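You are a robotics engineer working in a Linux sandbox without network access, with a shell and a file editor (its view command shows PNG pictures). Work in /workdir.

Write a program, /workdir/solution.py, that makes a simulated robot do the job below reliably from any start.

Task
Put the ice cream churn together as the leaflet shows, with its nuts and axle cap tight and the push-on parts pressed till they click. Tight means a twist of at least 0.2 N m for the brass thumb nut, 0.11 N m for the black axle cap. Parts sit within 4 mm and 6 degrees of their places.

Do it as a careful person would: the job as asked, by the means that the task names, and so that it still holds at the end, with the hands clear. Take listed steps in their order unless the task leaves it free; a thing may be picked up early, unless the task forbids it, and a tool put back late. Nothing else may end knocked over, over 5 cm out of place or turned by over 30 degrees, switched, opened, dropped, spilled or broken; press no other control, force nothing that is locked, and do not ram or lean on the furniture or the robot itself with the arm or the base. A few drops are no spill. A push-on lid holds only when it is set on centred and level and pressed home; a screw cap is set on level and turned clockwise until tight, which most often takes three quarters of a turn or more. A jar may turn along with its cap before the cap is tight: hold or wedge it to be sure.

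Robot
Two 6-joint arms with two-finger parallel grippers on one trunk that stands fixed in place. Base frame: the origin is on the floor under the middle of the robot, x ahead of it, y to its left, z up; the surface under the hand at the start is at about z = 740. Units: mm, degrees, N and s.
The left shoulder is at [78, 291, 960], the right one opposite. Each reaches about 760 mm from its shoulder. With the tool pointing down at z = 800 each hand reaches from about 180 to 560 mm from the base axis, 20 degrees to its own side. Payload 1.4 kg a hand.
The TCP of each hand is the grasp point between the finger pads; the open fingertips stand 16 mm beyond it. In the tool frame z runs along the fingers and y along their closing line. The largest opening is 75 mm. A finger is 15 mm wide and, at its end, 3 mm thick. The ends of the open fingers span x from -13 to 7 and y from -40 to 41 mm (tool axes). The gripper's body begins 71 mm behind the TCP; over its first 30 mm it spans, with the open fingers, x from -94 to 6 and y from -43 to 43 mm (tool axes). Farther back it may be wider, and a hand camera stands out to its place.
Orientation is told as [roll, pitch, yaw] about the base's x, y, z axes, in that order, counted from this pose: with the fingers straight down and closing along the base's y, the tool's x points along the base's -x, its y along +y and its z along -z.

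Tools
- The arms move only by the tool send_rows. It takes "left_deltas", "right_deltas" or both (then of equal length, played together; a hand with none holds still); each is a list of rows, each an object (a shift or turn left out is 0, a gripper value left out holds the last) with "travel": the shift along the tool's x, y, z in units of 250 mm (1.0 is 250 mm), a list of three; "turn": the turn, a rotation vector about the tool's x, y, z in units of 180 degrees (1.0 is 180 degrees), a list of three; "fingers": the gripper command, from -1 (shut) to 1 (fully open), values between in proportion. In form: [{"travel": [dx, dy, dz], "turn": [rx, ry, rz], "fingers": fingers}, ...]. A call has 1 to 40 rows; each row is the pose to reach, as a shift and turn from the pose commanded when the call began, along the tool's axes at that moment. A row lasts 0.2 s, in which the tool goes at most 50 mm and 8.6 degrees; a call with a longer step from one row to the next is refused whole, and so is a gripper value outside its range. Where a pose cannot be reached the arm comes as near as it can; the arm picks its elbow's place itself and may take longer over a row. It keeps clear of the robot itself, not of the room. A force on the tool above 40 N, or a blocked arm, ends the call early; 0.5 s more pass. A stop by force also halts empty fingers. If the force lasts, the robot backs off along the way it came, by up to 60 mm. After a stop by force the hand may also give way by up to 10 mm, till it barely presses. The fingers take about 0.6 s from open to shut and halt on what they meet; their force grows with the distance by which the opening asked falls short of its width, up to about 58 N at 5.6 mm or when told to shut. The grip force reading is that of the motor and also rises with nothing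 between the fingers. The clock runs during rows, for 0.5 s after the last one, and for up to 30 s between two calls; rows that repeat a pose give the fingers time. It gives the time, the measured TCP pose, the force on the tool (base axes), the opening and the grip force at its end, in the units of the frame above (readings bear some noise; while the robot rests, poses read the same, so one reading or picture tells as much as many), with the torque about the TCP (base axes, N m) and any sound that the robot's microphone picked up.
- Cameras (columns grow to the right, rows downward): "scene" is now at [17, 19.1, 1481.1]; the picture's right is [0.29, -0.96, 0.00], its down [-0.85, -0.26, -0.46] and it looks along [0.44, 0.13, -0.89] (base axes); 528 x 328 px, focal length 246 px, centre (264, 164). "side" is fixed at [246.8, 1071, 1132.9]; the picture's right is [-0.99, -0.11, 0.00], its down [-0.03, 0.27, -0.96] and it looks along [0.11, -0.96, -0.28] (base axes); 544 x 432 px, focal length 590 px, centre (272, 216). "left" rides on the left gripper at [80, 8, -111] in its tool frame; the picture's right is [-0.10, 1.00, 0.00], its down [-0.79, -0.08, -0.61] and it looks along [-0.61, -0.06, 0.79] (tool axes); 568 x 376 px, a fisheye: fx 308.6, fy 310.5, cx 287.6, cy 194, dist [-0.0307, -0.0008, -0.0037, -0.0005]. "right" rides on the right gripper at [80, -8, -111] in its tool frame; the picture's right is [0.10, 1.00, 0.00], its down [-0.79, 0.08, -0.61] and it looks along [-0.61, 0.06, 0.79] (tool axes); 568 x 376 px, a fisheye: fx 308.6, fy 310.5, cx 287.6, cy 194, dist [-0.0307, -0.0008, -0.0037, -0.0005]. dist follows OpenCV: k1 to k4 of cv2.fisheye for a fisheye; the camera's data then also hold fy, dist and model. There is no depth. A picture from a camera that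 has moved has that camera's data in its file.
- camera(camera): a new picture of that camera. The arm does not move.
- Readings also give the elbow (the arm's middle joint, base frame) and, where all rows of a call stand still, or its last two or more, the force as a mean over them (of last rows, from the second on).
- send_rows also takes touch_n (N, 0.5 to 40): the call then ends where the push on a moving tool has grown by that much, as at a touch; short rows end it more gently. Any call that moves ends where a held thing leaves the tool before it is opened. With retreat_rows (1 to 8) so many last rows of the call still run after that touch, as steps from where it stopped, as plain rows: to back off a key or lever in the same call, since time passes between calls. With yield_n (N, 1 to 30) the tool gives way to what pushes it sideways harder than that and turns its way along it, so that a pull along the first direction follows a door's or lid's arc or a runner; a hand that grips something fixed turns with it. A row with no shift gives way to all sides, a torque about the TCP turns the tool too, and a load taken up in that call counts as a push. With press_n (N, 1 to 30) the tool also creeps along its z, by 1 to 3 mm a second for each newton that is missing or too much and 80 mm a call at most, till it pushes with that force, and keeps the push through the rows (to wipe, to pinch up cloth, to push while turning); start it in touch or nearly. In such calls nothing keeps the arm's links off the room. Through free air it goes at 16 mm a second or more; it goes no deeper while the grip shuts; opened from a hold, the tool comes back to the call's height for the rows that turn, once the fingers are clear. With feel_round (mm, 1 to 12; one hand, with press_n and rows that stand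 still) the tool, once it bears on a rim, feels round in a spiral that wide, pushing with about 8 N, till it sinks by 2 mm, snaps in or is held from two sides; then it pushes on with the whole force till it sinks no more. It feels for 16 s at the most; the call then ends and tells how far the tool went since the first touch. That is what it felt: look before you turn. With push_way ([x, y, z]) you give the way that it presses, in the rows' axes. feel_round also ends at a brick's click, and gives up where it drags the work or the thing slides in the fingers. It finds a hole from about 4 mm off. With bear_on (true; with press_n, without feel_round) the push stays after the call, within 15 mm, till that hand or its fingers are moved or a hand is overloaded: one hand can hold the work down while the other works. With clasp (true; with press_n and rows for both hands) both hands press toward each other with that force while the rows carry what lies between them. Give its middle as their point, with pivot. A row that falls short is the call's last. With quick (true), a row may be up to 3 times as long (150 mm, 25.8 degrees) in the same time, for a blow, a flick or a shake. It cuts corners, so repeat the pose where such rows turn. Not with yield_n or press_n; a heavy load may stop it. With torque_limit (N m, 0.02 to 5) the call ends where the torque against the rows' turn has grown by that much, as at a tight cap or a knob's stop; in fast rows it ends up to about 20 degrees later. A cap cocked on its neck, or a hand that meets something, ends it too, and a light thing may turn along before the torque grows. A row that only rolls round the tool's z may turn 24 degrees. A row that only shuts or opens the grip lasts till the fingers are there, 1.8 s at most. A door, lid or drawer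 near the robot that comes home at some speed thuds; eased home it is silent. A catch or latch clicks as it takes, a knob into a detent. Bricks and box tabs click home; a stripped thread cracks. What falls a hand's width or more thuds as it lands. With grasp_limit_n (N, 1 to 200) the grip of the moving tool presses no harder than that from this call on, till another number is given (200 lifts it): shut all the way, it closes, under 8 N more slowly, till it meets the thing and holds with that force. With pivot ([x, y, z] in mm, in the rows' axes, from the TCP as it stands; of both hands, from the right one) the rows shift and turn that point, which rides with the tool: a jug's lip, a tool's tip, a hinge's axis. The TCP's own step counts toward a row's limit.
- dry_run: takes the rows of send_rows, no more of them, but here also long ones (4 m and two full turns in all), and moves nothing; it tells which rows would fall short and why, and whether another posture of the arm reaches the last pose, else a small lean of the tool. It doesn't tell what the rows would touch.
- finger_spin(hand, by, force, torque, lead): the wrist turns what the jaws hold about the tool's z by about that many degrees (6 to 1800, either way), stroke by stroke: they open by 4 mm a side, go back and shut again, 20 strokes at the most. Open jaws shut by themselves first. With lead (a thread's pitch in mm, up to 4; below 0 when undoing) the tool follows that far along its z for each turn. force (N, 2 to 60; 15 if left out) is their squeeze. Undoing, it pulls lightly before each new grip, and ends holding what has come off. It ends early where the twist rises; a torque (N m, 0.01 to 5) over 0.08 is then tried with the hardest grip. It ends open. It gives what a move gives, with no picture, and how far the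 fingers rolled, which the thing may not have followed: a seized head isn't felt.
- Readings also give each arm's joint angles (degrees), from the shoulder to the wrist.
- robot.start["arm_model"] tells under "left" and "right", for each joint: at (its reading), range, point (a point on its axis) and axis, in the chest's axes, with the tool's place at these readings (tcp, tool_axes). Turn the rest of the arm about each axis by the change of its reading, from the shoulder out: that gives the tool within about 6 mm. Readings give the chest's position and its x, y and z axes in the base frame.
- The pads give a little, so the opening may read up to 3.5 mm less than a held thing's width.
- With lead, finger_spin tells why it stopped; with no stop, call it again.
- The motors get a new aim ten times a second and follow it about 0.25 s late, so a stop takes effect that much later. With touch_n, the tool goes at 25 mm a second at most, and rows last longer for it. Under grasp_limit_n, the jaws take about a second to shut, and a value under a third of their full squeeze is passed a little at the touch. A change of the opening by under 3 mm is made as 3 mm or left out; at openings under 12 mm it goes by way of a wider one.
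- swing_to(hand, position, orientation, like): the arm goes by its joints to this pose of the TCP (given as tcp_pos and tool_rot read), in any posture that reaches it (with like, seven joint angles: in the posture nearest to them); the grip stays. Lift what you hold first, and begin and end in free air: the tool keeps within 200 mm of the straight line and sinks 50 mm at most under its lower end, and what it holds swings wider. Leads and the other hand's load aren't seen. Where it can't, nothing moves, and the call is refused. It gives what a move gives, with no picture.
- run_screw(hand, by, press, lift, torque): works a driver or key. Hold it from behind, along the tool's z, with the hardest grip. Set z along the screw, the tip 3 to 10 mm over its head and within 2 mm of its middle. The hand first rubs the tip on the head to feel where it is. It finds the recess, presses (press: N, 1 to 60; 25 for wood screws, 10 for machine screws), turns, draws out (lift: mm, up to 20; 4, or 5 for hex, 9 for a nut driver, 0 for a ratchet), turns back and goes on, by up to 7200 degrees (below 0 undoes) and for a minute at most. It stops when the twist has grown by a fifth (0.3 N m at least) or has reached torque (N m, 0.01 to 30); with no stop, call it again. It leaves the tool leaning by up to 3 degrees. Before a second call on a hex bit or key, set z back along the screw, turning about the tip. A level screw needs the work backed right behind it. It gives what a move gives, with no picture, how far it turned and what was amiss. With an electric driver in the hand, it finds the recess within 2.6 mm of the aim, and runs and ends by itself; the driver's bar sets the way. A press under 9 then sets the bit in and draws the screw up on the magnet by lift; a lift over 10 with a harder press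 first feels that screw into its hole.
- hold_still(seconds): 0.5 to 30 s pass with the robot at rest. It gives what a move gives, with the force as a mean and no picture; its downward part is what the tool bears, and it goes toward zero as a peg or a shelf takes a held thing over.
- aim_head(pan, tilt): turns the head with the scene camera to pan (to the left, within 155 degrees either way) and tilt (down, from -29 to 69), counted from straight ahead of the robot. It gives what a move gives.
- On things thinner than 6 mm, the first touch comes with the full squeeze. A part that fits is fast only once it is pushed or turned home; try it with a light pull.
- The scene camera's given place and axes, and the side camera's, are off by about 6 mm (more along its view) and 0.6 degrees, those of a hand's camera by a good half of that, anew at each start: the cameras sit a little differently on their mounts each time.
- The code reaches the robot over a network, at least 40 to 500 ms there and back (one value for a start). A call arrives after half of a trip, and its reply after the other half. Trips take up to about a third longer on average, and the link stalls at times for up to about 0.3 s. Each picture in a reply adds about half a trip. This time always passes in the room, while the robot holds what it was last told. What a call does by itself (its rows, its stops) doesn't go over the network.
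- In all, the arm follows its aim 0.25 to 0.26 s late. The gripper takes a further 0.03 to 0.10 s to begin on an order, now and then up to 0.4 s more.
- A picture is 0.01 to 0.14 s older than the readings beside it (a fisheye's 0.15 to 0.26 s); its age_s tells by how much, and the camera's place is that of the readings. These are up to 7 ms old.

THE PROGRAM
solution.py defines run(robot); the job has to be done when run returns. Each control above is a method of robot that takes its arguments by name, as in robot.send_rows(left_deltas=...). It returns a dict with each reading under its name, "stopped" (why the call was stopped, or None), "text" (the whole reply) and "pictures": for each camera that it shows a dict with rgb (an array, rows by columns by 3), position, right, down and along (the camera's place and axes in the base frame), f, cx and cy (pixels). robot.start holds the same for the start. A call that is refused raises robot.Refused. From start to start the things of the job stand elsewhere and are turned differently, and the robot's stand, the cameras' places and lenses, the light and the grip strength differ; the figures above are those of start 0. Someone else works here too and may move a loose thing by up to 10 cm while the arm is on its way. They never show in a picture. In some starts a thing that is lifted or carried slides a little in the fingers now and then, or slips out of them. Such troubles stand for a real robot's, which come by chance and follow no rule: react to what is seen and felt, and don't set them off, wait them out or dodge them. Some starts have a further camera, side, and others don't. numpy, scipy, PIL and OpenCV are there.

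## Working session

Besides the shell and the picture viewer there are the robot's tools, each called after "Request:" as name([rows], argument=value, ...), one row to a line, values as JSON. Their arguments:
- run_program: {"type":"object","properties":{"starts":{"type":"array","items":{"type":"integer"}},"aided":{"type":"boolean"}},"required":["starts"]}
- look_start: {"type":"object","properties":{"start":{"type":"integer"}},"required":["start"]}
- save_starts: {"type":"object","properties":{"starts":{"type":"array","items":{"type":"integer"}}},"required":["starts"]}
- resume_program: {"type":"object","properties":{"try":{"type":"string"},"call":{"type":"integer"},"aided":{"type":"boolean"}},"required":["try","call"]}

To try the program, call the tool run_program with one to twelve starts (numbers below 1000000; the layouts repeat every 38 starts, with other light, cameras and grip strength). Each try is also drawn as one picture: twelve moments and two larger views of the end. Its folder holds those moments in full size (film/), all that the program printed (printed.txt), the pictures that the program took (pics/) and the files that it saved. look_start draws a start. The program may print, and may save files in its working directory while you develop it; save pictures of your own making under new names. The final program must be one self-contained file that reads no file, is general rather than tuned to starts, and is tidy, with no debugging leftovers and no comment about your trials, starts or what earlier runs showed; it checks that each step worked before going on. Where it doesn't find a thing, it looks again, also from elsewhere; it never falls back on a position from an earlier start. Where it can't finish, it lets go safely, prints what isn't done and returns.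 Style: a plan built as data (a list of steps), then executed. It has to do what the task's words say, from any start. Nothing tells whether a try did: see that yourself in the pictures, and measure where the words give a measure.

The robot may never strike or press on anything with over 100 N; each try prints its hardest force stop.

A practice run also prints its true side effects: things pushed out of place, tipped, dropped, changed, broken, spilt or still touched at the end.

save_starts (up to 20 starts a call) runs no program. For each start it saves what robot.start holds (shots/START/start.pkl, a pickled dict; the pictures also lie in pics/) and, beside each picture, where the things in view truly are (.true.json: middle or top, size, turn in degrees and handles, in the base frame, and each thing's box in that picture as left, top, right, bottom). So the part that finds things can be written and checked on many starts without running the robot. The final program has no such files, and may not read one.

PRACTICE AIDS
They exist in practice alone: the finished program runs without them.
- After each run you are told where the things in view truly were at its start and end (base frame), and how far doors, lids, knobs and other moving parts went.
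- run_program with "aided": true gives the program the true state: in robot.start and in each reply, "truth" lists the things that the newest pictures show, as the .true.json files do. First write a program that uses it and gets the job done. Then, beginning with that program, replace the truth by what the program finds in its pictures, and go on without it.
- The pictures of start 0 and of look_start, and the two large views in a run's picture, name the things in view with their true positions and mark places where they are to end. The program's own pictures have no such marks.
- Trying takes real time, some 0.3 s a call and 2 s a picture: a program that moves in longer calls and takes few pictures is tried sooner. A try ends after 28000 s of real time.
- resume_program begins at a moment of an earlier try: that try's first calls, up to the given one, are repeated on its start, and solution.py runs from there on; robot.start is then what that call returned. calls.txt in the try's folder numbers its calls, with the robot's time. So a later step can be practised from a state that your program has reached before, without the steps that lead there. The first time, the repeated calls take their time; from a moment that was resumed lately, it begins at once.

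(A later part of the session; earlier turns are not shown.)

```bash
cd /workdir && ls && wc -l src/* && cat src/a_geom.py src/b_kin.py
```

```text
build.py
dev
mont.py
pics
runs
shots
solution.py
src
src_old1
start0
tools_truth.py
v
  125 src/a_geom.py
   97 src/b_kin.py
  133 src/c_view.py
  196 src/d_shape.py
  161 src/e_fit.py
  216 src/f_find.py
  170 src/g_arm.py
  138 src/h_room.py
   55 src/i_survey.py
  204 src/j_grasp.py
  221 src/k_handle.py
  193 src/l_mount.py
  111 src/m_plan.py
 2020 total
import contextlib
import itertools
from dataclasses import dataclass
from functools import cache, cached_property

import cv2
import numpy as np
from scipy.spatial.transform import Rotation


# ---------------------------------------------------------------- poses
# Lengths are in mm and angles in degrees. A pose is a 4 x 4 matrix; all
# helpers also take stacks of them.

X, Y, UP = np.eye(3)
TABLE, BOARD = 740.0, 748.0


def turn(vector):
    """Rotation matrix of a rotation vector."""
    vector = np.asarray(vector, float)
    flat = Rotation.from_rotvec(np.radians(vector.reshape(-1, 3))).as_matrix()
    return flat.reshape(vector.shape[:-1] + (3, 3))


def turn_vector(matrix):
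    flat = Rotation.from_matrix(matrix.reshape(-1, 3, 3)).as_rotvec(degrees=True)
    return flat.reshape(matrix.shape[:-1])


def pose(position=(0, 0, 0), rotation=np.eye(3)):
    position = np.asarray(position, float)
    out = np.zeros(np.broadcast_shapes(position.shape[:-1], rotation.shape[:-2]) + (4, 4))
    out[..., :3, :3], out[..., :3, 3], out[..., 3, 3] = rotation, position, 1
    return out


def plane_turn(i, j, degrees):
    a = np.radians(degrees)
    out = np.zeros(np.shape(a) + (4, 4)) + np.eye(4)
    out[..., i, i] = out[..., j, j] = np.cos(a)
    out[..., j, i], out[..., i, j] = np.sin(a), -np.sin(a)
    return out


def rx(degrees):
    return plane_turn(1, 2, degrees)


def ry(degrees):
    return plane_turn(2, 0, degrees)


def rz(degrees):
    return plane_turn(0, 1, degrees)


def at(x=0.0, y=0.0, z=0.0):
    return pose(np.stack(np.broadcast_arrays(x, y, z), -1))


def origin(t):
    return t[..., :3, 3]


def axis(t, i=2):
    return t[..., :3, i]


def inv(t):
    back = np.swapaxes(t[..., :3, :3], -1, -2)
    return pose(-(back @ t[..., :3, 3:])[..., 0], back)


def rotate(t, vectors):
    return np.asarray(vectors) @ np.swapaxes(t[..., :3, :3], -1, -2)


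def apply(t, points):
    """One point, or rows of points, carried by each pose."""
    return rotate(t, points) + (origin(t) if np.ndim(points) == 1 else origin(t)[..., None, :])


def twist(v):
    """Pose of a shift and a rotation vector."""
    v = np.asarray(v, float)
    return pose(v[..., :3], turn(v[..., 3:]))


def untwist(t):
    return np.concatenate([origin(t), turn_vector(t[..., :3, :3])], -1)


def norm(v):
    return np.sqrt(dot(v, v))


def dot(a, b):
    return np.einsum("...i,...i", a, b)


def unit(v):
    return v / np.maximum(norm(v), 1e-9)[..., None]


def wrap(degrees, period=360.0):
    return (degrees + period / 2) % period - period / 2


def heading(v):
    return np.degrees(np.arctan2(v[..., 1], v[..., 0]))


def angle(a, b):
    return np.degrees(np.arccos(np.clip(dot(unit(a), unit(b)), -1, 1)))


def level(t):
    """The upright pose with the same origin and heading."""
    return pose(origin(t)) @ rz(heading(axis(t, 0)))


def grid(*values):
    """All combinations of the values, one flat array for each argument."""
    return [g.ravel() for g in np.meshgrid(*values, indexing="ij")]


# ---------------------------------------------------------------- the arms' geometry

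SIDES = {"left": 1, "right": -1}
JOINT_RANGE = np.array([[-100, 100], [-40, 118], [24, 160], [-88, 88], [2, 178], [-118, 118.0]])
WRIST_TO_TCP = np.array([44.0, 0.0, 166.3])


def links(side, q):
    """Poses of the six joints and of the tool."""
    q = np.moveaxis(np.asarray(q, float), -1, 0)
    steps = [at(60, 300 * side, 960) @ rz(-side * q[0]), at(20) @ ry(q[1]), at(z=264) @ ry(q[2]),
             at(-60, 0, 245) @ ry(q[3]), at(z=74) @ rx(-side * (q[4] - 90)), rz(-side * q[5]),
             pose(WRIST_TO_TCP)]
    return list(itertools.accumulate(steps, np.matmul))


def joints_for(side, tool):
    """Joint angles of a tool pose; NaN where it is too far away."""
    wrist = apply(tool, -WRIST_TO_TCP) - [60, 300 * side, 960]
    swing = heading(wrist)
    m = rz(-swing) @ tool
    pitch = np.arctan2(m[..., 0, 2], m[..., 2, 2]) % (2 * np.pi)
    out = norm(wrist[..., :2]) - 20 - 74 * np.sin(pitch)
    up = wrist[..., 2] - 74 * np.cos(pitch)
    forearm = np.hypot(60, 245)
    cosine = (out ** 2 + up ** 2 - 264 ** 2 - forearm ** 2) / (2 * 264 * forearm)
    bend = np.arccos(np.where(abs(cosine) <= 1, cosine, np.nan))
    q2 = np.arctan2(out, up) - np.arctan2(forearm * np.sin(bend), 264 + forearm * np.cos(bend))
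    q3 = bend + np.arctan2(60, 245)
    q5 = np.pi / 2 + side * np.arcsin(np.clip(m[..., 1, 2], -1, 1))
    q6 = -side * np.arctan2(m[..., 1, 0], m[..., 1, 1])
    return np.degrees(np.stack([np.radians(-side * swing), q2, q3, pitch - q2 - q3, q5, q6], -1))


def joint_margin(q):
    """Degrees to the nearest end of a joint's range; negative beyond it."""
    return np.nan_to_num(np.minimum(q - JOINT_RANGE[:, 0], JOINT_RANGE[:, 1] - q).min(-1), nan=-99.0)


def joint_axes(side, frames):
    return [sign * axis(f, i) for f, (sign, i)
            in zip(frames, [(-side, 2), (1, 1), (1, 1), (1, 1), (-side, 0), (-side, 2)])]


def joint_torques(side, frames, point, force, moment=np.zeros(3)):
    """What a force (N) at a point and a moment (N m) put on each joint."""
    return np.stack([dot(np.cross(point - origin(f), force) / 1000 + moment, a)
                     for f, a in zip(frames, joint_axes(side, frames))], -1)


def droop(side, q):
    """How far the links hang beyond what the motors read, by flex and play."""
    f = links(side, q)
    masses = [(1.2, (origin(f[1]) + origin(f[2])) / 2), (1.0, (origin(f[2]) + origin(f[3])) / 2),
              (0.45, apply(f[3], 52 * UP)), (0.4, apply(f[4], 26 * UP)), (0.6, apply(f[5], 4 * X + 86 * UP))]
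    load = sum(joint_torques(side, f, centre, -9.81 * mass * UP) * (np.arange(6) <= link)
               for link, (mass, centre) in enumerate(masses, 1))
    return load * [0, 0.035, 0, 0.3, 0.9, 0] + np.tanh(load / 0.03) * [0, 0, 0, 0.12, 0, 0]


class Calibration:
    """How one arm and its camera truly stand, given what the motors read.

    `errors` holds six numbers each for the stand, the joints' zeros and the camera's mount.
    """

    USUAL = np.r_[0, 0, 0, 0, -0.9, 0, np.zeros(12)]
    SPREAD = np.array([1.5, 1.5, 1.5, 0.15, 0.35, 0.05, 0.4, 0.7, 0.5, 4, 2.5, 2.5, 0.3, 0.3, 0.4, 0.15, 0.15, 0.15])
    READY = np.array([0, 5, 95, 80, 90, 0.0])
    SHOULDER_PLAY = 0.15

    def __init__(self, side, mount, errors=USUAL):
        self.side, self.given_mount, self.errors = side, mount, errors
        self.zeros = errors[6:12]
        self.mount = twist(errors[12:]) @ mount
        read, true = origin(links(side, [self.READY, self.READY + self.zeros])[-1])
        self.stand = pose(read) @ twist(errors[:6]) @ pose(-true)

    def changed(self, by):
        return Calibration(self.side, self.given_mount, self.errors + by)

    def true_joints(self, q, swing=0):
        """`swing` is the sign of the shoulder's last move, which sets its play."""
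        q = q + self.zeros - np.multiply.outer(swing * self.SHOULDER_PLAY, np.eye(6)[0])
        return q + droop(self.side, q)

    def tool(self, q, swing=0):
        return self.stand @ links(self.side, self.true_joints(q, swing))[-1]

    def rough_joints(self, tool):
        return joints_for(self.side, inv(self.stand) @ tool) - self.zeros

    def joints(self, tool, swing=0):
        q = self.rough_joints(tool)
        return 2 * q + self.zeros - self.true_joints(q, swing)
```

```bash
cd /workdir && cat src/c_view.py src/e_fit.py
```

```text
# ---------------------------------------------------------------- pictures

FINGER = np.array([(6, 27, -68), (6.44, 22.75, -50), (6.11, 7.51, -12.66), (5.95, 2.68, 14.87), (5.57, 0, 14.44),
                   (-4.81, 0, 14.58), (-14.82, 0, 4), (-25.07, 0.45, -8), (-46.41, 1.94, -32), (-80, 2, -70)])


def sample(image, pixels):
    flat = np.asarray(pixels, np.float32).reshape(-1, 2)
    rows = np.pad(flat, ((0, 512 - len(flat) % 512), (0, 0))).reshape(-1, 512, 2)
    out = cv2.remap(image, rows, None, cv2.INTER_LINEAR, borderMode=cv2.BORDER_CONSTANT)
    return out.reshape((-1,) + image.shape[2:])[:len(flat)].reshape(pixels.shape[:-1] + image.shape[2:])


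def grain(rgb, clear):
    """For each pixel: cosine and sine of twice the direction of its edge, if any, and whether it is clear."""
    u, v = (cv2.Sobel(rgb, cv2.CV_32F, i, 1 - i, scale=0.125) for i in (1, 0))
    uu, vv, uv = (cv2.transform(a * b, np.ones((1, 3))) * clear for a, b in ((u, u), (v, v), (u, v)))
    return cv2.merge([(vv - uu) / (uu + vv + 50), -2 * uv / (uu + vv + 50), np.float32(clear)])


class View:
    """A picture of a hand's fisheye camera, with the posture that it was taken in."""

    SCATTER = np.array([0.3, 0.3, 0.3, 0.07, 0.07, 0.07])

    def __init__(self, arm, picture):
        self.arm, self.q, self.swing, self.opening = arm, arm.q, arm.swing, arm.opening
        self.rgb = np.asarray(picture["rgb"], np.uint8)
        self.smooth = cv2.GaussianBlur(self.rgb, (0, 0), 0.6)
        self.focal = np.array([picture["f"], picture["fy"]], np.float32)
        self.centre = np.array([picture["cx"], picture["cy"]], np.float32)
        self.dist = [float(k) for k in picture["dist"]]
        camera = arm.calibration.tool(self.q, self.swing) @ arm.calibration.mount
        self.nudge, self.scatter = untwist(inv(camera) @ arm.drift @ camera), self.SCATTER
        self.place()

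    def place(self):
        """`nudge` is what this one picture lies off the calibrated arm."""
        self.camera = self.arm.calibration.tool(self.q, self.swing) @ self.arm.calibration.mount @ twist(self.nudge)
        self.tool = self.camera @ inv(self.arm.calibration.mount)

    @cached_property
    def clear(self):
        """1 where the picture shows the room, 0 on the gripper and the border."""
        mask = np.zeros(self.rgb.shape[:2], np.uint8)
        cv2.circle(mask, tuple(map(int, self.centre)), 315, 1, -1)
        mask[:3] = mask[-3:] = mask[:, :3] = mask[:, -3:] = 0
        finger = FINGER + self.opening / 2 * Y
        palm = np.array([(0, -45, -62), (0, 45, -62), (6, 66, -66), (-15, 66, -100), (-15, -66, -100), (6, -66, -66)])
        for corners in (finger, finger * [1, -1, 1], palm):
            points = np.linspace(corners, np.roll(corners, -1, 0), 6, axis=1).reshape(-1, 3)
            outline = [np.int32(self.project(apply(inv(self.arm.calibration.mount), points)).round())]
            cv2.polylines(cv2.fillPoly(mask, outline, 0), outline, True, 0, 6)
        return mask

    @cached_property
    def grain(self):
        """The picture's grain, blurred and at half size."""
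        return cv2.resize(cv2.GaussianBlur(grain(self.smooth, self.clear), (0, 0), 1), None, fx=0.5, fy=0.5)

    def bend(self, theta):
        k, t = self.dist, np.minimum(theta * theta, 2.5)
        return 1 + t * (k[0] + t * (k[1] + t * (k[2] + t * k[3])))

    def project(self, p):
        """Pixels of points given in the camera's frame."""
        r = np.hypot(p[..., 0], p[..., 1]) + 1e-6
        theta = np.arctan2(r, p[..., 2])
        return p[..., :2] * (theta * self.bend(theta) / r)[..., None] * self.focal + self.centre

    def rays(self, pixels):
        flat = (pixels - self.centre) / self.focal
        theta = norm(flat)
        for _ in range(4):
            theta = norm(flat) / self.bend(theta)
        return np.concatenate([unit(flat) * np.sin(theta)[..., None], np.cos(theta)[..., None]], -1)


def camera_slopes(arm, views):
    """How each view's camera moves, in its own frame, with each of the arm's errors."""
    q, swing = np.array([v.q for v in views]), np.array([v.swing for v in views])
    cameras = np.array([c.tool(q, swing) @ c.mount for c in
                        [arm.calibration] + [arm.calibration.changed(0.01 * e) for e in np.eye(18)]])
    mine = np.array([v.arm is arm for v in views])
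    return np.moveaxis(untwist(inv(cameras[0]) @ cameras[1:]), 0, -1) / 0.01 * mine[:, None, None]


def matched_rays(views):
    """Pairs of views and the rays along which both see the same detail."""
    sift, found = cv2.SIFT_create(500, contrastThreshold=0.025), []
    for view in views:
        keys, marks = sift.detectAndCompute(cv2.cvtColor(view.rgb, cv2.COLOR_RGB2GRAY), view.clear)
        found.append((np.array([k.pt for k in keys]) - 0.25, marks))
    pairs, rays = [], []
    for i, j in itertools.combinations(range(len(views)), 2):
        if min(len(found[i][0]), len(found[j][0])) > 1:
            for best, second in cv2.BFMatcher().knnMatch(found[i][1], found[j][1], k=2):
                a, b = found[i][0][best.queryIdx], found[j][0][best.trainIdx]
                if best.distance < 0.7 * second.distance and norm(a - b) > 8:
                    pairs.append((i, j))
                    rays.append((views[i].rays(a), views[j].rays(b)))
    return np.array(pairs), np.array(rays)


def calibrate_by_details(arms, views):
    """First calibration: rays to the same detail have to meet."""
    pairs, rays = matched_rays(views)

    def misses(cameras):
        way = (cameras[pairs][..., :3, :3] @ rays[..., None])[..., 0]
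        base = unit(origin(cameras)[pairs[:, 0]] - origin(cameras)[pairs[:, 1]])
        planes = np.cross(way, base[:, None])
        return np.degrees(dot(planes[:, 0], way[:, 1]) / norm(norm(planes)))

    spread = np.tile(Calibration.SPREAD, len(arms))
    for scale in np.geomspace(3, 0.15, 12):
        cameras = np.array([v.camera for v in views])
        slopes = np.concatenate([camera_slopes(arm, views) for arm in arms], -1)
        miss = misses(cameras)
        slope = np.array([misses(cameras @ twist(0.01 * s)) - miss for s in np.moveaxis(slopes, -1, 0)]).T / 0.01
        off = np.concatenate([arm.calibration.errors - Calibration.USUAL for arm in arms])
        step = np.zeros(len(off))
        for _ in range(4):
            weight = 0.3 / (scale ** 2 + (miss + slope @ step) ** 2) / (1 + ((miss + slope @ step) / scale / 3) ** 2)
            step = -np.linalg.solve(slope.T * weight @ slope + np.diag(spread ** -2),
                                    slope.T * weight @ miss + off / spread ** 2)
        for arm, change in zip(arms, step.reshape(len(arms), -1)):
            arm.calibration = arm.calibration.changed(change)
        for view in views:
            view.place()
    return len(miss), np.mean(abs(miss) < 0.3)


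# ---------------------------------------------------------------- fitting shapes to pictures

# How far a thing may be off where it is expected: shifts along and turns about x, y and z.
LOOSE = (8, 8, 5, 5, 5, 30)
SEATED = (2, 2, 1, 0.3, 0.3, 2)
IN_HAND = (1.5, 0.3, 1.5, 1.5, 3, 2)
FIXED = (0.01,) * 6


def carry(t):
    """Matrix that tells a small shift and turn of the frame `t` in the frame around it."""
    r = t[:3, :3]
    return np.block([[r, np.radians(np.cross(origin(t), r.T).T)], [0 * r, r]])


def edge_offsets(view, pixels, normals, reach):
    """How far from each pixel the picture has an edge, along the normal, and how strong that is."""
    steps = np.arange(-reach - 1, reach + 1.01, 0.5)
    across = pixels[:, None] + steps[:, None] * normals[:, None]
    along = (normals[:, ::-1] * [-1.2, 1.2])[:, None]
    strips = sample(view.smooth, np.array([across - along, across, across + along])).astype(np.float32)
    rise = norm((strips[:, :, 2:] - strips[:, :, :-2]).mean(0))
    slant = norm(strips[2] - strips[0])[:, 2:-2] / 2.4
    before, peak, after, steps = rise[:, :-2], rise[:, 1:-1], rise[:, 2:], steps[2:-2]
    merit = np.sqrt(peak) * np.exp(-1.4 * (steps / reach) ** 2) * ((peak > before) & (peak >= after) & (peak > 4 + slant))
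    best = np.arange(len(pixels)), merit.argmax(1)
    shift = (before - after)[best] / np.minimum((before - 2 * peak + after)[best], -1e-6) / 4
    return np.where(merit[best] > 0, [steps[best[1]] + shift, peak[best]], 0)


def edge_terms(view, placed, points, directions, reach, masked=True):
    """For edge points of a thing that is `placed` in the camera's frame: how each moves with the
    thing, how far it is off the picture's edge (px), and how much it counts."""
    p = apply(placed, points)
    seen = sample(view.clear, view.project(p)) >= masked
    pixels = view.project(p[seen])
    slopes = (view.project(p[seen, None] + 0.01 * placed[:3, :3].T) - pixels[:, None]) / 0.01
    normals = unit((directions[seen, :, None] * slopes).sum(1))[:, ::-1] * [-1, 1]
    slopes = dot(slopes, normals[:, None])
    offsets, strength = edge_offsets(view, pixels, normals, reach)
    scale = 0.15 + 0.25 * reach
    weights = strength ** 2 / (strength ** 2 + 100) / (scale ** 2 + offsets ** 2)
    return np.c_[slopes, np.radians(np.cross(points[seen], slopes))], offsets, weights


def calibrate_mount(arm, views):
    """Finds where the fingers truly stand before their camera."""
    points, directions = finger_shape(views[0].opening).edges.transpose(1, 0, 2)
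    mount = arm.calibration.mount
    for reach in (24, 16, 10, 6, 4, 2, 2, 1.5):
        terms = [edge_terms(view, inv(mount), points, directions, reach, masked=False) for view in views]
        slopes, offsets, weights = map(np.concatenate, zip(*terms))
        normal = slopes.T * weights @ slopes + np.diag([0, 0, 0, 50, 50, 50])
        mount = twist(-np.linalg.solve(normal, slopes.T * weights @ offsets)) @ mount
    arm.calibration = Calibration(arm.side, mount)
    return np.median(abs(offsets))


class Thing:
    """A part and its pose: in the room, or in the tool frame of the arm that holds it.

    A held part is seen from one side only; it looks `farther` from the camera than it is. `hints` are
    poses off the table at which it is also looked for, and `turned` is how far it has been screwed on.
    """

    def __init__(self, kind, place):
        self.kind, self.shape, self.pose, self.mounted = kind, SHAPES[kind], place, kind == "pail"
        self.holder, self.hold, self.farther, self.match, self.sightings = None, None, 0.0, 0.0, 0
        self.hints, self.turned = [], 0
        self.expect(place, LOOSE)

    @property
    def middle(self):
        return apply(self.pose, self.shape.centre)

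    @property
    def ray(self):
        """The way from its holder's camera to a held part."""
        return unit(self.middle - origin(self.holder.calibration.mount))

    def expect(self, place, spread, frame=np.eye(4)):
        """Tells the fits where it should be, and how far it may stray in a frame that is fixed to it."""
        self.expected, self.spread, self.frame = place, np.array(spread, float), frame

    def expect_at_rest(self, spread):
        """Expects it flat on the table or on a board, if it nearly is."""
        up = self.pose[2, :3]
        flat = np.sign(up[2]) * UP if abs(up[2]) > 0.7 else unit(up * [1, 1, 0])
        place = self.pose @ pose(self.shape.centre, turn(np.degrees(np.cross(flat, up)))) @ pose(-self.shape.centre)
        foot = apply(place, self.shape.hull)[:, 2].min() if flat[2] < 1 else place[2, 3]
        drop = min(TABLE - foot, BOARD - foot, key=abs)
        if angle(up, flat) * self.shape.radius < 100 and abs(drop) < 6:
            self.expect(at(z=drop) @ place, (8, 8, spread, spread, spread, 30), pose(rotation=place[:3, :3].T))
        else:
            self.expect(self.pose, LOOSE)

    def distance(self, points):
        return self.shape.distance(apply(inv(self.pose), points))

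    def seen_from(self, view):
        if not self.holder:
            return inv(view.camera) @ self.pose
        return inv(view.arm.calibration.mount) @ pose(self.farther * self.ray) @ self.pose

    def visible(self, view, others):
        """Points and directions of its edges that the view may show."""
        placed = self.seen_from(view)
        middle = apply(placed, self.shape.centre)
        if self.holder not in (None, view.arm) or middle[2] + self.shape.radius < 0.55 * norm(middle) \
                or norm(middle) > 450 + 2 * self.shape.radius:
            return np.zeros((2, 0, 3))
        edges = self.shape.outline(origin(inv(placed)))
        for other in others:
            if other is not self and other.holder in (None, view.arm) and other.kind != "cover":
                there = other.seen_from(view)
                centre = apply(there, other.shape.centre)
                if np.radians(angle(centre, middle)) < 1.2 * (other.shape.radius / norm(centre) + self.shape.radius / norm(middle)):
                    edges = edges[:, ~other.shape.hides(apply(inv(there) @ placed, edges[0]), origin(inv(there)))]
        return edges


def adjust(views, things, reaches, others=(), arms=(), steady=False):
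    """Fits the things, and the calibration of `arms`, to the edges in the views. Each round looks
    for edges within its reach (px). Leaves in `match` the share of each thing's edges that were seen."""
    first_arm, first_view = 6 * len(things), 6 * len(things) + 18 * len(arms)
    size = first_view + 6 * len(views)
    for reach in reaches:
        normal, pull, tally = np.zeros((size, size)), np.zeros(size), np.zeros((len(things), 2))

        def add(rows, slopes, offsets, weights):
            normal[:] += rows.T @ (slopes.T * weights @ slopes) @ rows
            pull[:] += rows.T @ (slopes.T * weights @ offsets)

        for i, thing in enumerate(things):
            off = untwist(inv(thing.pose @ thing.frame) @ thing.expected @ thing.frame)
            add(np.eye(6, size, 6 * i), carry(inv(thing.frame)), off, 1 / (thing.spread ** 2 + off ** 2 / 6))
        for i, arm in enumerate(arms):
            add(np.eye(18, size, first_arm + 18 * i), np.eye(18),
                Calibration.USUAL - arm.calibration.errors, Calibration.SPREAD ** -2)
        moves = np.concatenate([np.zeros((len(views), 6, first_arm)), *[camera_slopes(arm, views) for arm in arms],
                                np.eye(6 * len(views)).reshape(len(views), 6, -1)], -1)
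        for j, view in enumerate(views):
            add(np.eye(6, size, first_view + 6 * j), np.eye(6), -view.nudge, view.scatter ** -2)
            for i, thing in enumerate(things):
                slopes, offsets, weights = edge_terms(view, thing.seen_from(view), *thing.visible(view, others), reach)
                if len(offsets):
                    rows = np.eye(6, size, 6 * i) - (0 if thing.holder else carry(inv(thing.seen_from(view))) @ moves[j])
                    add(rows, slopes, offsets, weights / (1 + len(offsets) / 150))
                    tally[i] += (weights * (0.15 + 0.25 * reach) ** 2).sum(), len(offsets)
        step, free = np.zeros(size), first_view if steady else size
        step[:free] = np.linalg.solve(normal[:free, :free], pull[:free])
        for thing, change, (hits, count) in zip(things, step[:first_arm].reshape(-1, 6), tally):
            thing.pose, thing.match, thing.sightings = thing.pose @ twist(change), hits / (count + 10), count
        for arm, change in zip(arms, step[first_arm:first_view].reshape(-1, 18)):
            arm.calibration = arm.calibration.changed(change)
        for view, change in zip(views, step[first_view:].reshape(-1, 6)):
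            if not steady:
                view.nudge = view.nudge + change
                view.place()
```

```bash
cd /workdir && cat src/f_find.py src/g_arm.py
```

```text
# ---------------------------------------------------------------- finding things

# Ranges of hue, saturation and lightness, from the logarithms of red / green, blue / green and green.
GREEN = (-185, -125), (0.2, 9), (0, 9)
WOOD = (-100, -15), (0.11, 9), (0, 9)
PAPER = (-200, 160), (0, 0.11), (4.9, 9)
GLARE = (-200, 160), (0, 0.11), (5.35, 9)
TINTS = {"pail": GREEN, "can": None, "dasher": None, "lid": None, "bridge": GREEN,
         "large gear": ((-92, -76), (0.5, 9), (0, 9)), "crank": GREEN, "nut": ((-86, -64), (0.5, 9), (0, 9)),
         "small gear": ((-64, -36), (0.65, 9), (0, 9)), "grip": ((-22, 15), (0.45, 9), (0, 9)),
         "cap": ((-200, 160), (0, 0.4), (0, 4.3)), "cover": None}
# By how many degrees each part can be turned about its axis and look the same.
PERIODS = {"pail": 180, "can": 1, "dasher": 90, "lid": 1, "bridge": 360, "large gear": 360 / 26, "crank": 360,
           "nut": 1, "small gear": 360 / 14, "grip": 1, "cap": 1, "cover": 360}
UPRIGHT, LYING, UPSIDE_DOWN = RESTS = rx([0, 90, 180])


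def tinted(rgb, tint):
    red, green, blue = np.moveaxis(np.log(rgb + np.float32(6)), -1, 0)
    hue = (np.degrees(np.arctan2(blue - green, red - green)) + 200) % 360 - 200
    values = hue, np.hypot(red - green, blue - green), green
    return np.all([(low <= value) & (value <= high) for value, (low, high) in zip(values, tint)], 0)


def tint_share(views, points, tint, farthest=600):
    """For each point, the share of the views that show it in this tint."""
    hits, count = np.zeros((2,) + points.shape[:-1], np.float32)
    for view in views:
        p = apply(np.float32(inv(view.camera)), np.float32(points))
        near = (norm(p) < farthest) & (p[..., 2] > 0.45 * norm(p))
        pixels = view.project(p[near])
        seen = sample(view.clear, pixels)
        hits[near] += seen * tinted(sample(view.smooth, pixels), tint)
        count[near] += seen
    return hits / (count + 0.3)


@cache
def sketch(kind, direction):
    """A few of a part's edges as they show from one direction."""
    shape = SHAPES[kind]
    way = unit(np.array(np.unravel_index(direction, (5, 5, 5))) - 1.97)
    edges = shape.outline(shape.centre + 350 * way)
    return np.float32(edges[:, np.int32(np.arange(64) * 0.618034 % 1 * edges.shape[1])])


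def agreement(view, placed, points, directions):
    """How many edge points lie along the picture's edges at each placing, and how many are in sight."""
    pixels = view.project(apply(placed, points))
    u, v = np.moveaxis(view.project(apply(placed, points + directions)) - pixels, -1, 0)
    straight, slanted, seen = np.moveaxis(sample(view.grain, pixels / 2 - 0.25), -1, 0)
    return (((u * u - v * v) * straight + 2 * u * v * slanted) / (u * u + v * v + 1e-6)).sum(1), seen.sum(1)


def edge_score(views, kind, poses):
    """How well the pictures' edges run along those of a part at each of the poses."""
    shape, tally = SHAPES[kind], np.zeros((2, len(poses)))
    for view in views:
        middle = apply(inv(view.camera), apply(poses, shape.centre))
        near = np.flatnonzero((norm(middle) < 450 + 2 * shape.radius) & (middle[:, 2] > 0.55 * norm(middle)))
        if len(near):
            placed = np.float32(inv(view.camera) @ poses[near])
            ways = np.int32(np.round(2 * unit(origin(inv(placed)) - shape.centre))) + 2
            keys, which = np.unique(ways @ [25, 5, 1], return_inverse=True)
            tally[:, near] += agreement(view, placed, *np.stack([sketch(kind, key) for key in keys], 1)[:, which])
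    return tally[0] / (tally[1] + 64)


def likely_moves(view, things, others, spread, frame=np.eye(4)):
    """Small moves of the things before the camera that lay their edges on the picture's. They are drawn
    with a spread in a frame that is given in the camera's; the first one leaves all as it is."""
    edges = [(thing.seen_from(view), *thing.visible(view, others)) for thing in things]
    edges = np.concatenate([[apply(placed, points), rotate(placed, ways)] for placed, points, ways in edges], 1)
    edges = edges[:, sample(view.clear, view.project(edges[0])) > 0]
    edges, best, rng = np.float32(edges[:, ::edges.shape[1] // 160 + 1]), np.zeros((1, 6)), np.random.default_rng(2)
    for size in (1, 0.5, 0.25, 0.12):
        tries = (best[:, None] + size * rng.normal(0, spread, (len(best), 600 // len(best), 6))).reshape(-1, 6)
        hits, count = agreement(view, np.float32(frame @ twist(tries) @ inv(frame)), *edges)
        best = tries[np.argsort(0.002 * norm(tries / spread) ** 2 - hits / (count + 20))[:6]]
    return frame @ twist([0 * best[0], best[0]]) @ inv(frame)


def lock_on(view, things, others):
    """Finds where a view was truly taken, from things whose places are known. Returns how well they match."""
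    start, found, view.scatter = view.nudge, [], 3 * View.SCATTER
    for thing in things:
        thing.expect(thing.pose, FIXED)
    for move in likely_moves(view, things, others, 2 * view.scatter):
        view.nudge = start - untwist(move)
        view.place()
        adjust([view], things, (3, 2, 1.5), others)
        found.append((np.average([t.match for t in things], weights=[t.sightings + 1 for t in things]), view.nudge))
    match, view.nudge = max(found, key=lambda pair: pair[0])
    view.place()
    return match


def best_apart(poses, scores, count, gap):
    """The best poses that differ from each other by the gap (mm, on a 30 mm lever)."""
    marks, scores, chosen = apply(poses, 30 * np.eye(3)).reshape(-1, 9), scores.copy(), []
    for _ in range(count):
        chosen.append(scores.argmax())
        scores[norm(marks - marks[chosen[-1]]) < gap * 1.7] -= 9
    return poses[chosen]


class Chart:
    """What some views show of a patch of the table, as seen from straight above, level by level."""

    CELL, STOREY, MARGIN = 3.0, 8.0, 50

    def __init__(self, views, low, high):
        self.views, self.levels = views, {}
        x, y = np.meshgrid(*[np.arange(a, b, self.CELL, np.float32) for a, b in zip(low[:2], high[:2])])
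        self.spots = np.stack([x, y, 0 * x], -1)

    def padded(self, layer):
        return np.pad(cv2.GaussianBlur(layer, (0, 0), 0.7), self.MARGIN)

    def shifted(self, layer, by):
        column, row = np.int32(np.round(by[:2] / self.CELL)) + self.MARGIN
        return layer[row:row + self.spots.shape[0], column:column + self.spots.shape[1]]

    def edges(self, z):
        level = round((z - TABLE - 4) / self.STOREY) * self.STOREY + TABLE + 4
        if level not in self.levels:
            total = 0
            for view in self.views:
                p = apply(np.float32(inv(view.camera) @ at(z=level)), self.spots)
                pixels = view.project(p)
                clear = sample(view.clear, pixels) * (norm(p) < 600)
                total = total + grain(sample(view.smooth, pixels) // 2, cv2.erode(clear, None))
            self.levels[level] = [self.padded(total[..., i] / (total[..., 2] + 1.5)) for i in (0, 1)]
        return self.levels[level]

    def guesses(self, kind, rest, known):
        """Poses in which a part that rests this way up may well stand."""
        shape = SHAPES[kind]
        rest = rest @ pose(-shape.centre)
        rest = at(z=TABLE + 6 - apply(rest, shape.hull)[:, 2].min()) @ rest
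        points, directions = sketch(kind, np.int32(np.round(2 * rest[2, :3]) + 2) @ [25, 5, 1])
        core = apply(rest, shape.core[:24])
        colour = self.padded(tint_share(self.views, self.spots + np.median(core[:, 2]) * UP, TINTS[kind])) if TINTS[kind] else None
        poses, scores = [], []
        for spin in rz(np.arange(0, PERIODS[kind] if rest[2, 2] ** 2 > 0.5 else 360, 7.5)):
            score = 0
            for p, (u, v, _) in zip(apply(spin @ rest, points[:40]), rotate(spin @ rest, directions)):
                straight, slanted = (self.shifted(layer, p) for layer in self.edges(p[2]))
                score = score + straight * np.float32((u * u - v * v) / 40) + slanted * np.float32(u * v / 20)
            if colour is not None:
                for p in apply(spin, core):
                    score = score + self.shifted(colour, p) * np.float32(0.5 / len(core))
                for p in apply(rz(np.arange(0, 360, 30)), (shape.radius + 8) * X):
                    score = score - self.shifted(colour, p) * np.float32(0.5 / 12)
            peaks = (score >= cv2.dilate(score, np.ones((5, 5)))) & (score > 0.3 * score.max())
            poses.append(pose(self.spots[peaks]) @ spin @ rest)
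            scores.append(score[peaks])
        poses, scores = np.concatenate(poses), np.concatenate(scores)
        best = np.argsort(-scores)[:3000]
        for other in known:
            best = best[other.distance(apply(poses[best], shape.centre)) > 12]
        return best_apart(poses[best], scores[best], 12, 10) if len(best) else poses[:0]


def search(chart, kind, known, rests, hints=()):
    """The likeliest pose of a part on the chart, or None."""
    shape, views, rng = SHAPES[kind], chart.views, np.random.default_rng(1)

    def colour(poses):
        return tint_share(views, apply(poses, shape.core[:20]), TINTS[kind]).mean(-1) if TINTS[kind] else 0.8

    def score(poses):
        askew = wrap(angle(axis(poses), UP), 90) / 45
        return (edge_score(views, kind, poses) + 0.15) * (colour(poses) + 0.2) * (1 - 0.4 * askew ** 2)

    poses = np.concatenate([chart.guesses(kind, rest, known) for rest in rests])
    if not len(poses):
        return None
    tilt = min(10, 300 / shape.radius)
    for size, count in (1, 12), (0.8, 8), (0.6, 6), (0.45, 5), (0.3, 4), (0.2, 4):
        moves = rng.normal(size=(len(poses), 50, 6)) * [1.5, 1.5, 3, 10 if kind == "bridge" else tilt, tilt, tilt] * size
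        moves[:, 0] = 0
        tries = poses[:, None] @ pose(shape.centre) @ twist(moves) @ pose(-shape.centre)
        scores = score(tries.reshape(-1, 4, 4)).reshape(len(poses), -1)
        elite = np.take_along_axis(moves, np.argsort(-scores)[:, :5, None], 1)
        poses = poses @ pose(shape.centre) @ twist(np.average(elite, 1, [6, 3, 2, 1, 1])) @ pose(-shape.centre)
        poses = best_apart(poses, scores.max(1), count, 4)
    found = [Thing(kind, place) for place in [*poses, *hints]]
    for thing in found:
        adjust(views, [thing], (4, 3, 2, 1.5), known, steady=True)
        thing.match *= (colour(thing.pose) + 0.2) * thing.sightings / (thing.sightings + 0.5 * len(shape.hull))
    return max(found, key=lambda thing: thing.match)


def find_leaflet(chart):
    """The leaflet shows on the table as a long pale strip with wood before it."""
    pale = np.subtract(*[tint_share(chart.views, chart.spots + (TABLE + 4) * UP, tint, 800) for tint in (PAPER, WOOD)])
    x, y, yaw = grid(np.arange(450, 950, 8), np.arange(-300, 500, 8), np.arange(-30, 31, 3))
    marks = [(dx, dy, np.sign(dx)) for dx in (-8, 8, -20, 20) for dy in range(-200, 201, 50)]
    marks += [(10, k * dy, weight) for k in (-1, 1) for dy, weight in ((203, 2), (222, -2), (240, -2), (270, -2))]
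    start = x + 1j * y - complex(*chart.spots[0, 0, :2])
    score = sum(weight * sample(pale, ((start + complex(dx, dy) * 1j ** (yaw / 90)) / chart.CELL)[:, None].view(float))
                for dx, dy, weight in marks)
    best = score.argmax()
    return Thing("leaflet", at(x[best], y[best], TABLE) @ rz(yaw[best]))


def bare_table(chart):
    """For each cell of the chart, how far it is from the boards and from the table's edge."""
    wood, glare = (tint_share(chart.views, chart.spots + TABLE * UP, tint) for tint in (WOOD, GLARE))
    bare = np.uint8(cv2.blur(wood + glare, (3, 3)) > 0.35)
    bare = cv2.morphologyEx(bare, cv2.MORPH_OPEN, np.ones((23, 23)))
    bare = cv2.morphologyEx(bare, cv2.MORPH_CLOSE, np.ones((29, 29)))
    return chart.CELL * cv2.distanceTransform(np.pad(bare * (wood.mean(0) > 0.25), 1), cv2.DIST_L2, 5)[1:-1, 1:-1]


# ---------------------------------------------------------------- moving an arm

WEIGHTS = {"can": 1.6, "dasher": 0.5, "lid": 0.5, "bridge": 1.0}


class Trouble(Exception):
    """A step did not go as planned."""


class Arm:
    """Drives one arm by its joints, making up for their softness and friction."""

    STIFFNESS = np.radians([80, 80, 80, 10, 10, 10])
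    FRICTION = np.array([0.25, 0.8, 0.45, 0.45, 0.4, 0.4])
    PARKED = np.array([-50, -5, 100, 80, 90, 0.0])
    WIDEST = 75.0

    def __init__(self, robot, name):
        self.robot, self.name, self.side = robot, name, SIDES[name]
        self.q, self.swing, self.held, self.fingers, self.clicks = np.zeros(6), 0, None, 1.0, 0
        self.base = np.array([60, 300 * self.side])
        self.read(robot.start)
        self.aim, self.drift = self.q, np.eye(4)
        self.lags = np.outer([-1, 1], self.FRICTION)
        picture = self.lens = robot.start["pictures"].get(name) or self.picture()
        u, _, v = np.linalg.svd(np.transpose([picture["right"], picture["down"], picture["along"]]))
        self.calibration = Calibration(self.side, inv(links(self.side, self.q)[-1]) @ pose(picture["position"], u @ v))

    def read(self, reply):
        roll, pitch, yaw = reply[self.name + "_tool_rot"]
        q = joints_for(self.side, pose(reply[self.name + "_tcp_pos"]) @ rz(yaw) @ ry(pitch) @ rx(roll) @ ry(180))
        if abs(q[0] - self.q[0]) > 0.15:
            self.swing = np.sign(q[0] - self.q[0])
        self.q, self.opening, self.reply = q, reply[self.name + "_gripper_width"], self.listen(reply)

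    def listen(self, reply):
        self.clicks += any(word in reply["text"].partition("heard:")[2] for word in ("snap", "click"))
        return reply

    @property
    def tool(self):
        """The tool's true pose; `drift` is what the last picture showed it to be off the calibration."""
        return self.drift @ self.calibration.tool(self.q, self.swing)

    def joints(self, tool):
        return self.calibration.joints(inv(self.drift) @ tool, self.swing)

    def picture(self):
        return self.listen(self.robot.camera(camera=self.name))["pictures"][self.name]

    def look(self):
        return View(self, self.picture())

    def steer_by(self, view):
        self.drift = view.tool @ inv(self.calibration.tool(view.q, view.swing))

    def play(self, aims, **options):
        """Sends one row for each set of joint aims."""
        aims = np.clip(aims, JOINT_RANGE[:, 0] + 0.3, JOINT_RANGE[:, 1] - 0.3)
        if np.isnan(aims).any():
            raise Trouble("a pose is out of reach")
        batch = 10 if options.get("quick") else 20
        for some in np.split(aims, range(batch, len(aims) - 1, batch)):
            steps = untwist(inv(links(self.side, self.aim)[-1]) @ links(self.side, some)[-1])
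            rows = [{"travel": list(s[:3] / 250), "turn": list(s[3:] / 180), "fingers": self.fingers} for s in steps]
            try:
                self.read(self.robot.send_rows(**{self.name + "_deltas": rows}, **options))
            except self.robot.Refused as refusal:
                raise Trouble(f"a move was refused: {refusal}") from refusal
            self.aim = some[-1]
            if self.reply["stopped"] or "out of reach" in self.reply["text"]:
                why = self.reply["stopped"] or "out of reach"
                self.rebase()
                raise Trouble(f"the {self.name} arm was stopped: {why}")

    def rebase(self):
        """Sets the aim to where the arm stands, after the robot has changed it by itself."""
        self.aim = self.q
        with contextlib.suppress(self.robot.Refused):
            self.read(self.robot.swing_to(hand=self.name, position=self.reply[self.name + "_tcp_pos"],
                                          orientation=self.reply[self.name + "_tool_rot"]))

    def glide(self, aims, speed=1.0, rest=1):
        """Leads the aim through these joint angles at a share of the full speed, then rests some rows."""
        aims = np.vstack([self.aim, aims])
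        fine = np.vstack([np.linspace(a, b, 12, endpoint=False) for a, b in zip(aims, aims[1:])] + [aims[-1]])
        tools = links(self.side, np.nan_to_num(fine))[-1]
        steps = untwist(inv(tools[:-1]) @ tools[1:])
        gone = np.r_[0, np.cumsum(np.maximum(norm(steps[:, :3]) / 45, norm(steps[:, 3:]) / 8))] / speed
        marks = np.linspace(0, gone[-1], int(gone[-1]) + 2)[1:]
        self.play(np.transpose([np.interp(np.r_[marks, [gone[-1]] * rest], gone, j) for j in fine.T]), quick=speed > 1)

    def lag(self, way):
        """How far the aim has to lead each joint to move it that way (-1, 0 or 1)."""
        lag = self.lags.mean(0) + way * (self.lags[1] - self.lags[0]) / 2
        if self.held:
            lag = lag + self.effort(apply(self.tool, self.held.middle), WEIGHTS.get(self.held.kind, 0.15) * UP)
        return lag

    def lead(self, postures, speed=1.0, rest=1, effort=0):
        """Takes the joints through these postures."""
        postures = np.vstack([self.q, postures])
        leads = self.lag(np.sign(np.diff(postures, axis=0))) + effort
        self.glide(np.stack([postures[:-1] + leads, postures[1:] + leads], 1).reshape(-1, 6), speed, rest)

    def move(self, postures, speed=1.0, rest=1):
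        """Moves through free air, and learns how far the joints trail their aims."""
        before, goal = np.vstack([self.q, postures])[-2:]
        self.lead(postures, speed, rest)
        for lags, way in zip(self.lags, (-1, 1)):
            lags += 0.6 * np.clip(goal - self.q, -0.3, 0.3) * (np.sign(goal - before) == way)

    def line(self, tool):
        """Postures along the straight line to a pose."""
        way = untwist(inv(self.tool) @ tool)
        return self.joints(self.tool @ twist(np.linspace(0, way, int(norm(way) / 12) + 2)[1:]))

    def slide(self, tool, speed=0.3, rest=1):
        self.lead(self.line(tool), speed, rest)

    def settle(self, tool, point, within, raised=0.0, tries=6):
        """Brings a point of the tool frame exactly to where this pose has it, but for `raised`
        degrees of the shoulder. The stiff joints stay where they stick once they are near."""
        lift = raised * np.eye(6)[1]
        for _ in range(tries):
            off = self.joints(tool) - self.q - lift
            off[abs(off) < [0.25, 0.15, 0.25, 0.5, 0.5, 0.25]] = 0
            spots = apply(self.drift @ self.calibration.tool(self.q + lift + off + np.eye(3, 6, 3) * [[1], [1], [0]],
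                                                             np.sign(off[0]) or self.swing), point)[:, :2]
            slopes, miss = (spots[:2] - spots[2]).T, apply(tool, point)[:2] - spots[2]
            if norm(miss) < within and not off.any():
                break
            trim = np.linalg.solve(slopes.T @ slopes + 0.3 * np.eye(2), slopes.T @ miss)
            off[3:5] += trim * (abs(trim) > within / 8)
            self.move(self.q + off, 0.03)

    def effort(self, point, force, moment=np.zeros(3)):
        """How far the aim has to lead the joints for a force at a point and a moment."""
        return joint_torques(self.side, links(self.side, self.q), point, force, moment) / self.STIFFNESS

    def bear(self, force):
        """Presses what it holds straight down, and eases off in all other directions."""
        effort = self.effort(apply(self.tool, origin(self.held.pose)), -force * UP)
        self.glide(self.q + self.lag(np.clip(2 * effort, -1, 1)) + effort, 0.1, 2)

    def relax(self):
        self.glide(self.q + self.lag(0), 0.2)

    def open(self, width):
        before, self.fingers = self.fingers, float(min(width, self.WIDEST) * 2 / self.WIDEST - 1)
        if self.fingers != before:
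            self.play([self.aim] * 2)

    def shut(self, force):
        self.fingers = -1.0
        self.play([self.aim] * 6, grasp_limit_n=force)


def hand_balls(opening):
    """Balls (x, y, z, radius) in the tool frame that cover fingers, gripper and camera."""
    balls = []
    for z, back, thick, count in [(13, -4.5, 3, 4), (8, -9, 4, 4), (2, -14, 5, 5), (-6, -20, 6.5, 5), (-16, -27, 9, 5),
                                  (-28, -35, 14, 4), (-42, -47, 20, 4), (-58, -68, 26, 4)]:
        balls += [(x, sign * (opening + thick) / 2, z, thick / 2)
                  for x in np.linspace(back, 7 - thick / 2, count) for sign in (-1, 1)]
    balls += [(x, y, -80, 17) for x in (-80, -56, -32, -8) for y in (-40, -20, 0, 20, 40)]
    balls += [(-44, 0, z, 42) for z in (-115, -150, -185)]
    return np.array(balls + [(x, 0, -122, 10) for x in (10, 35, 60)] + [(87, y, -120, 16) for y in (-9, 9)])
```

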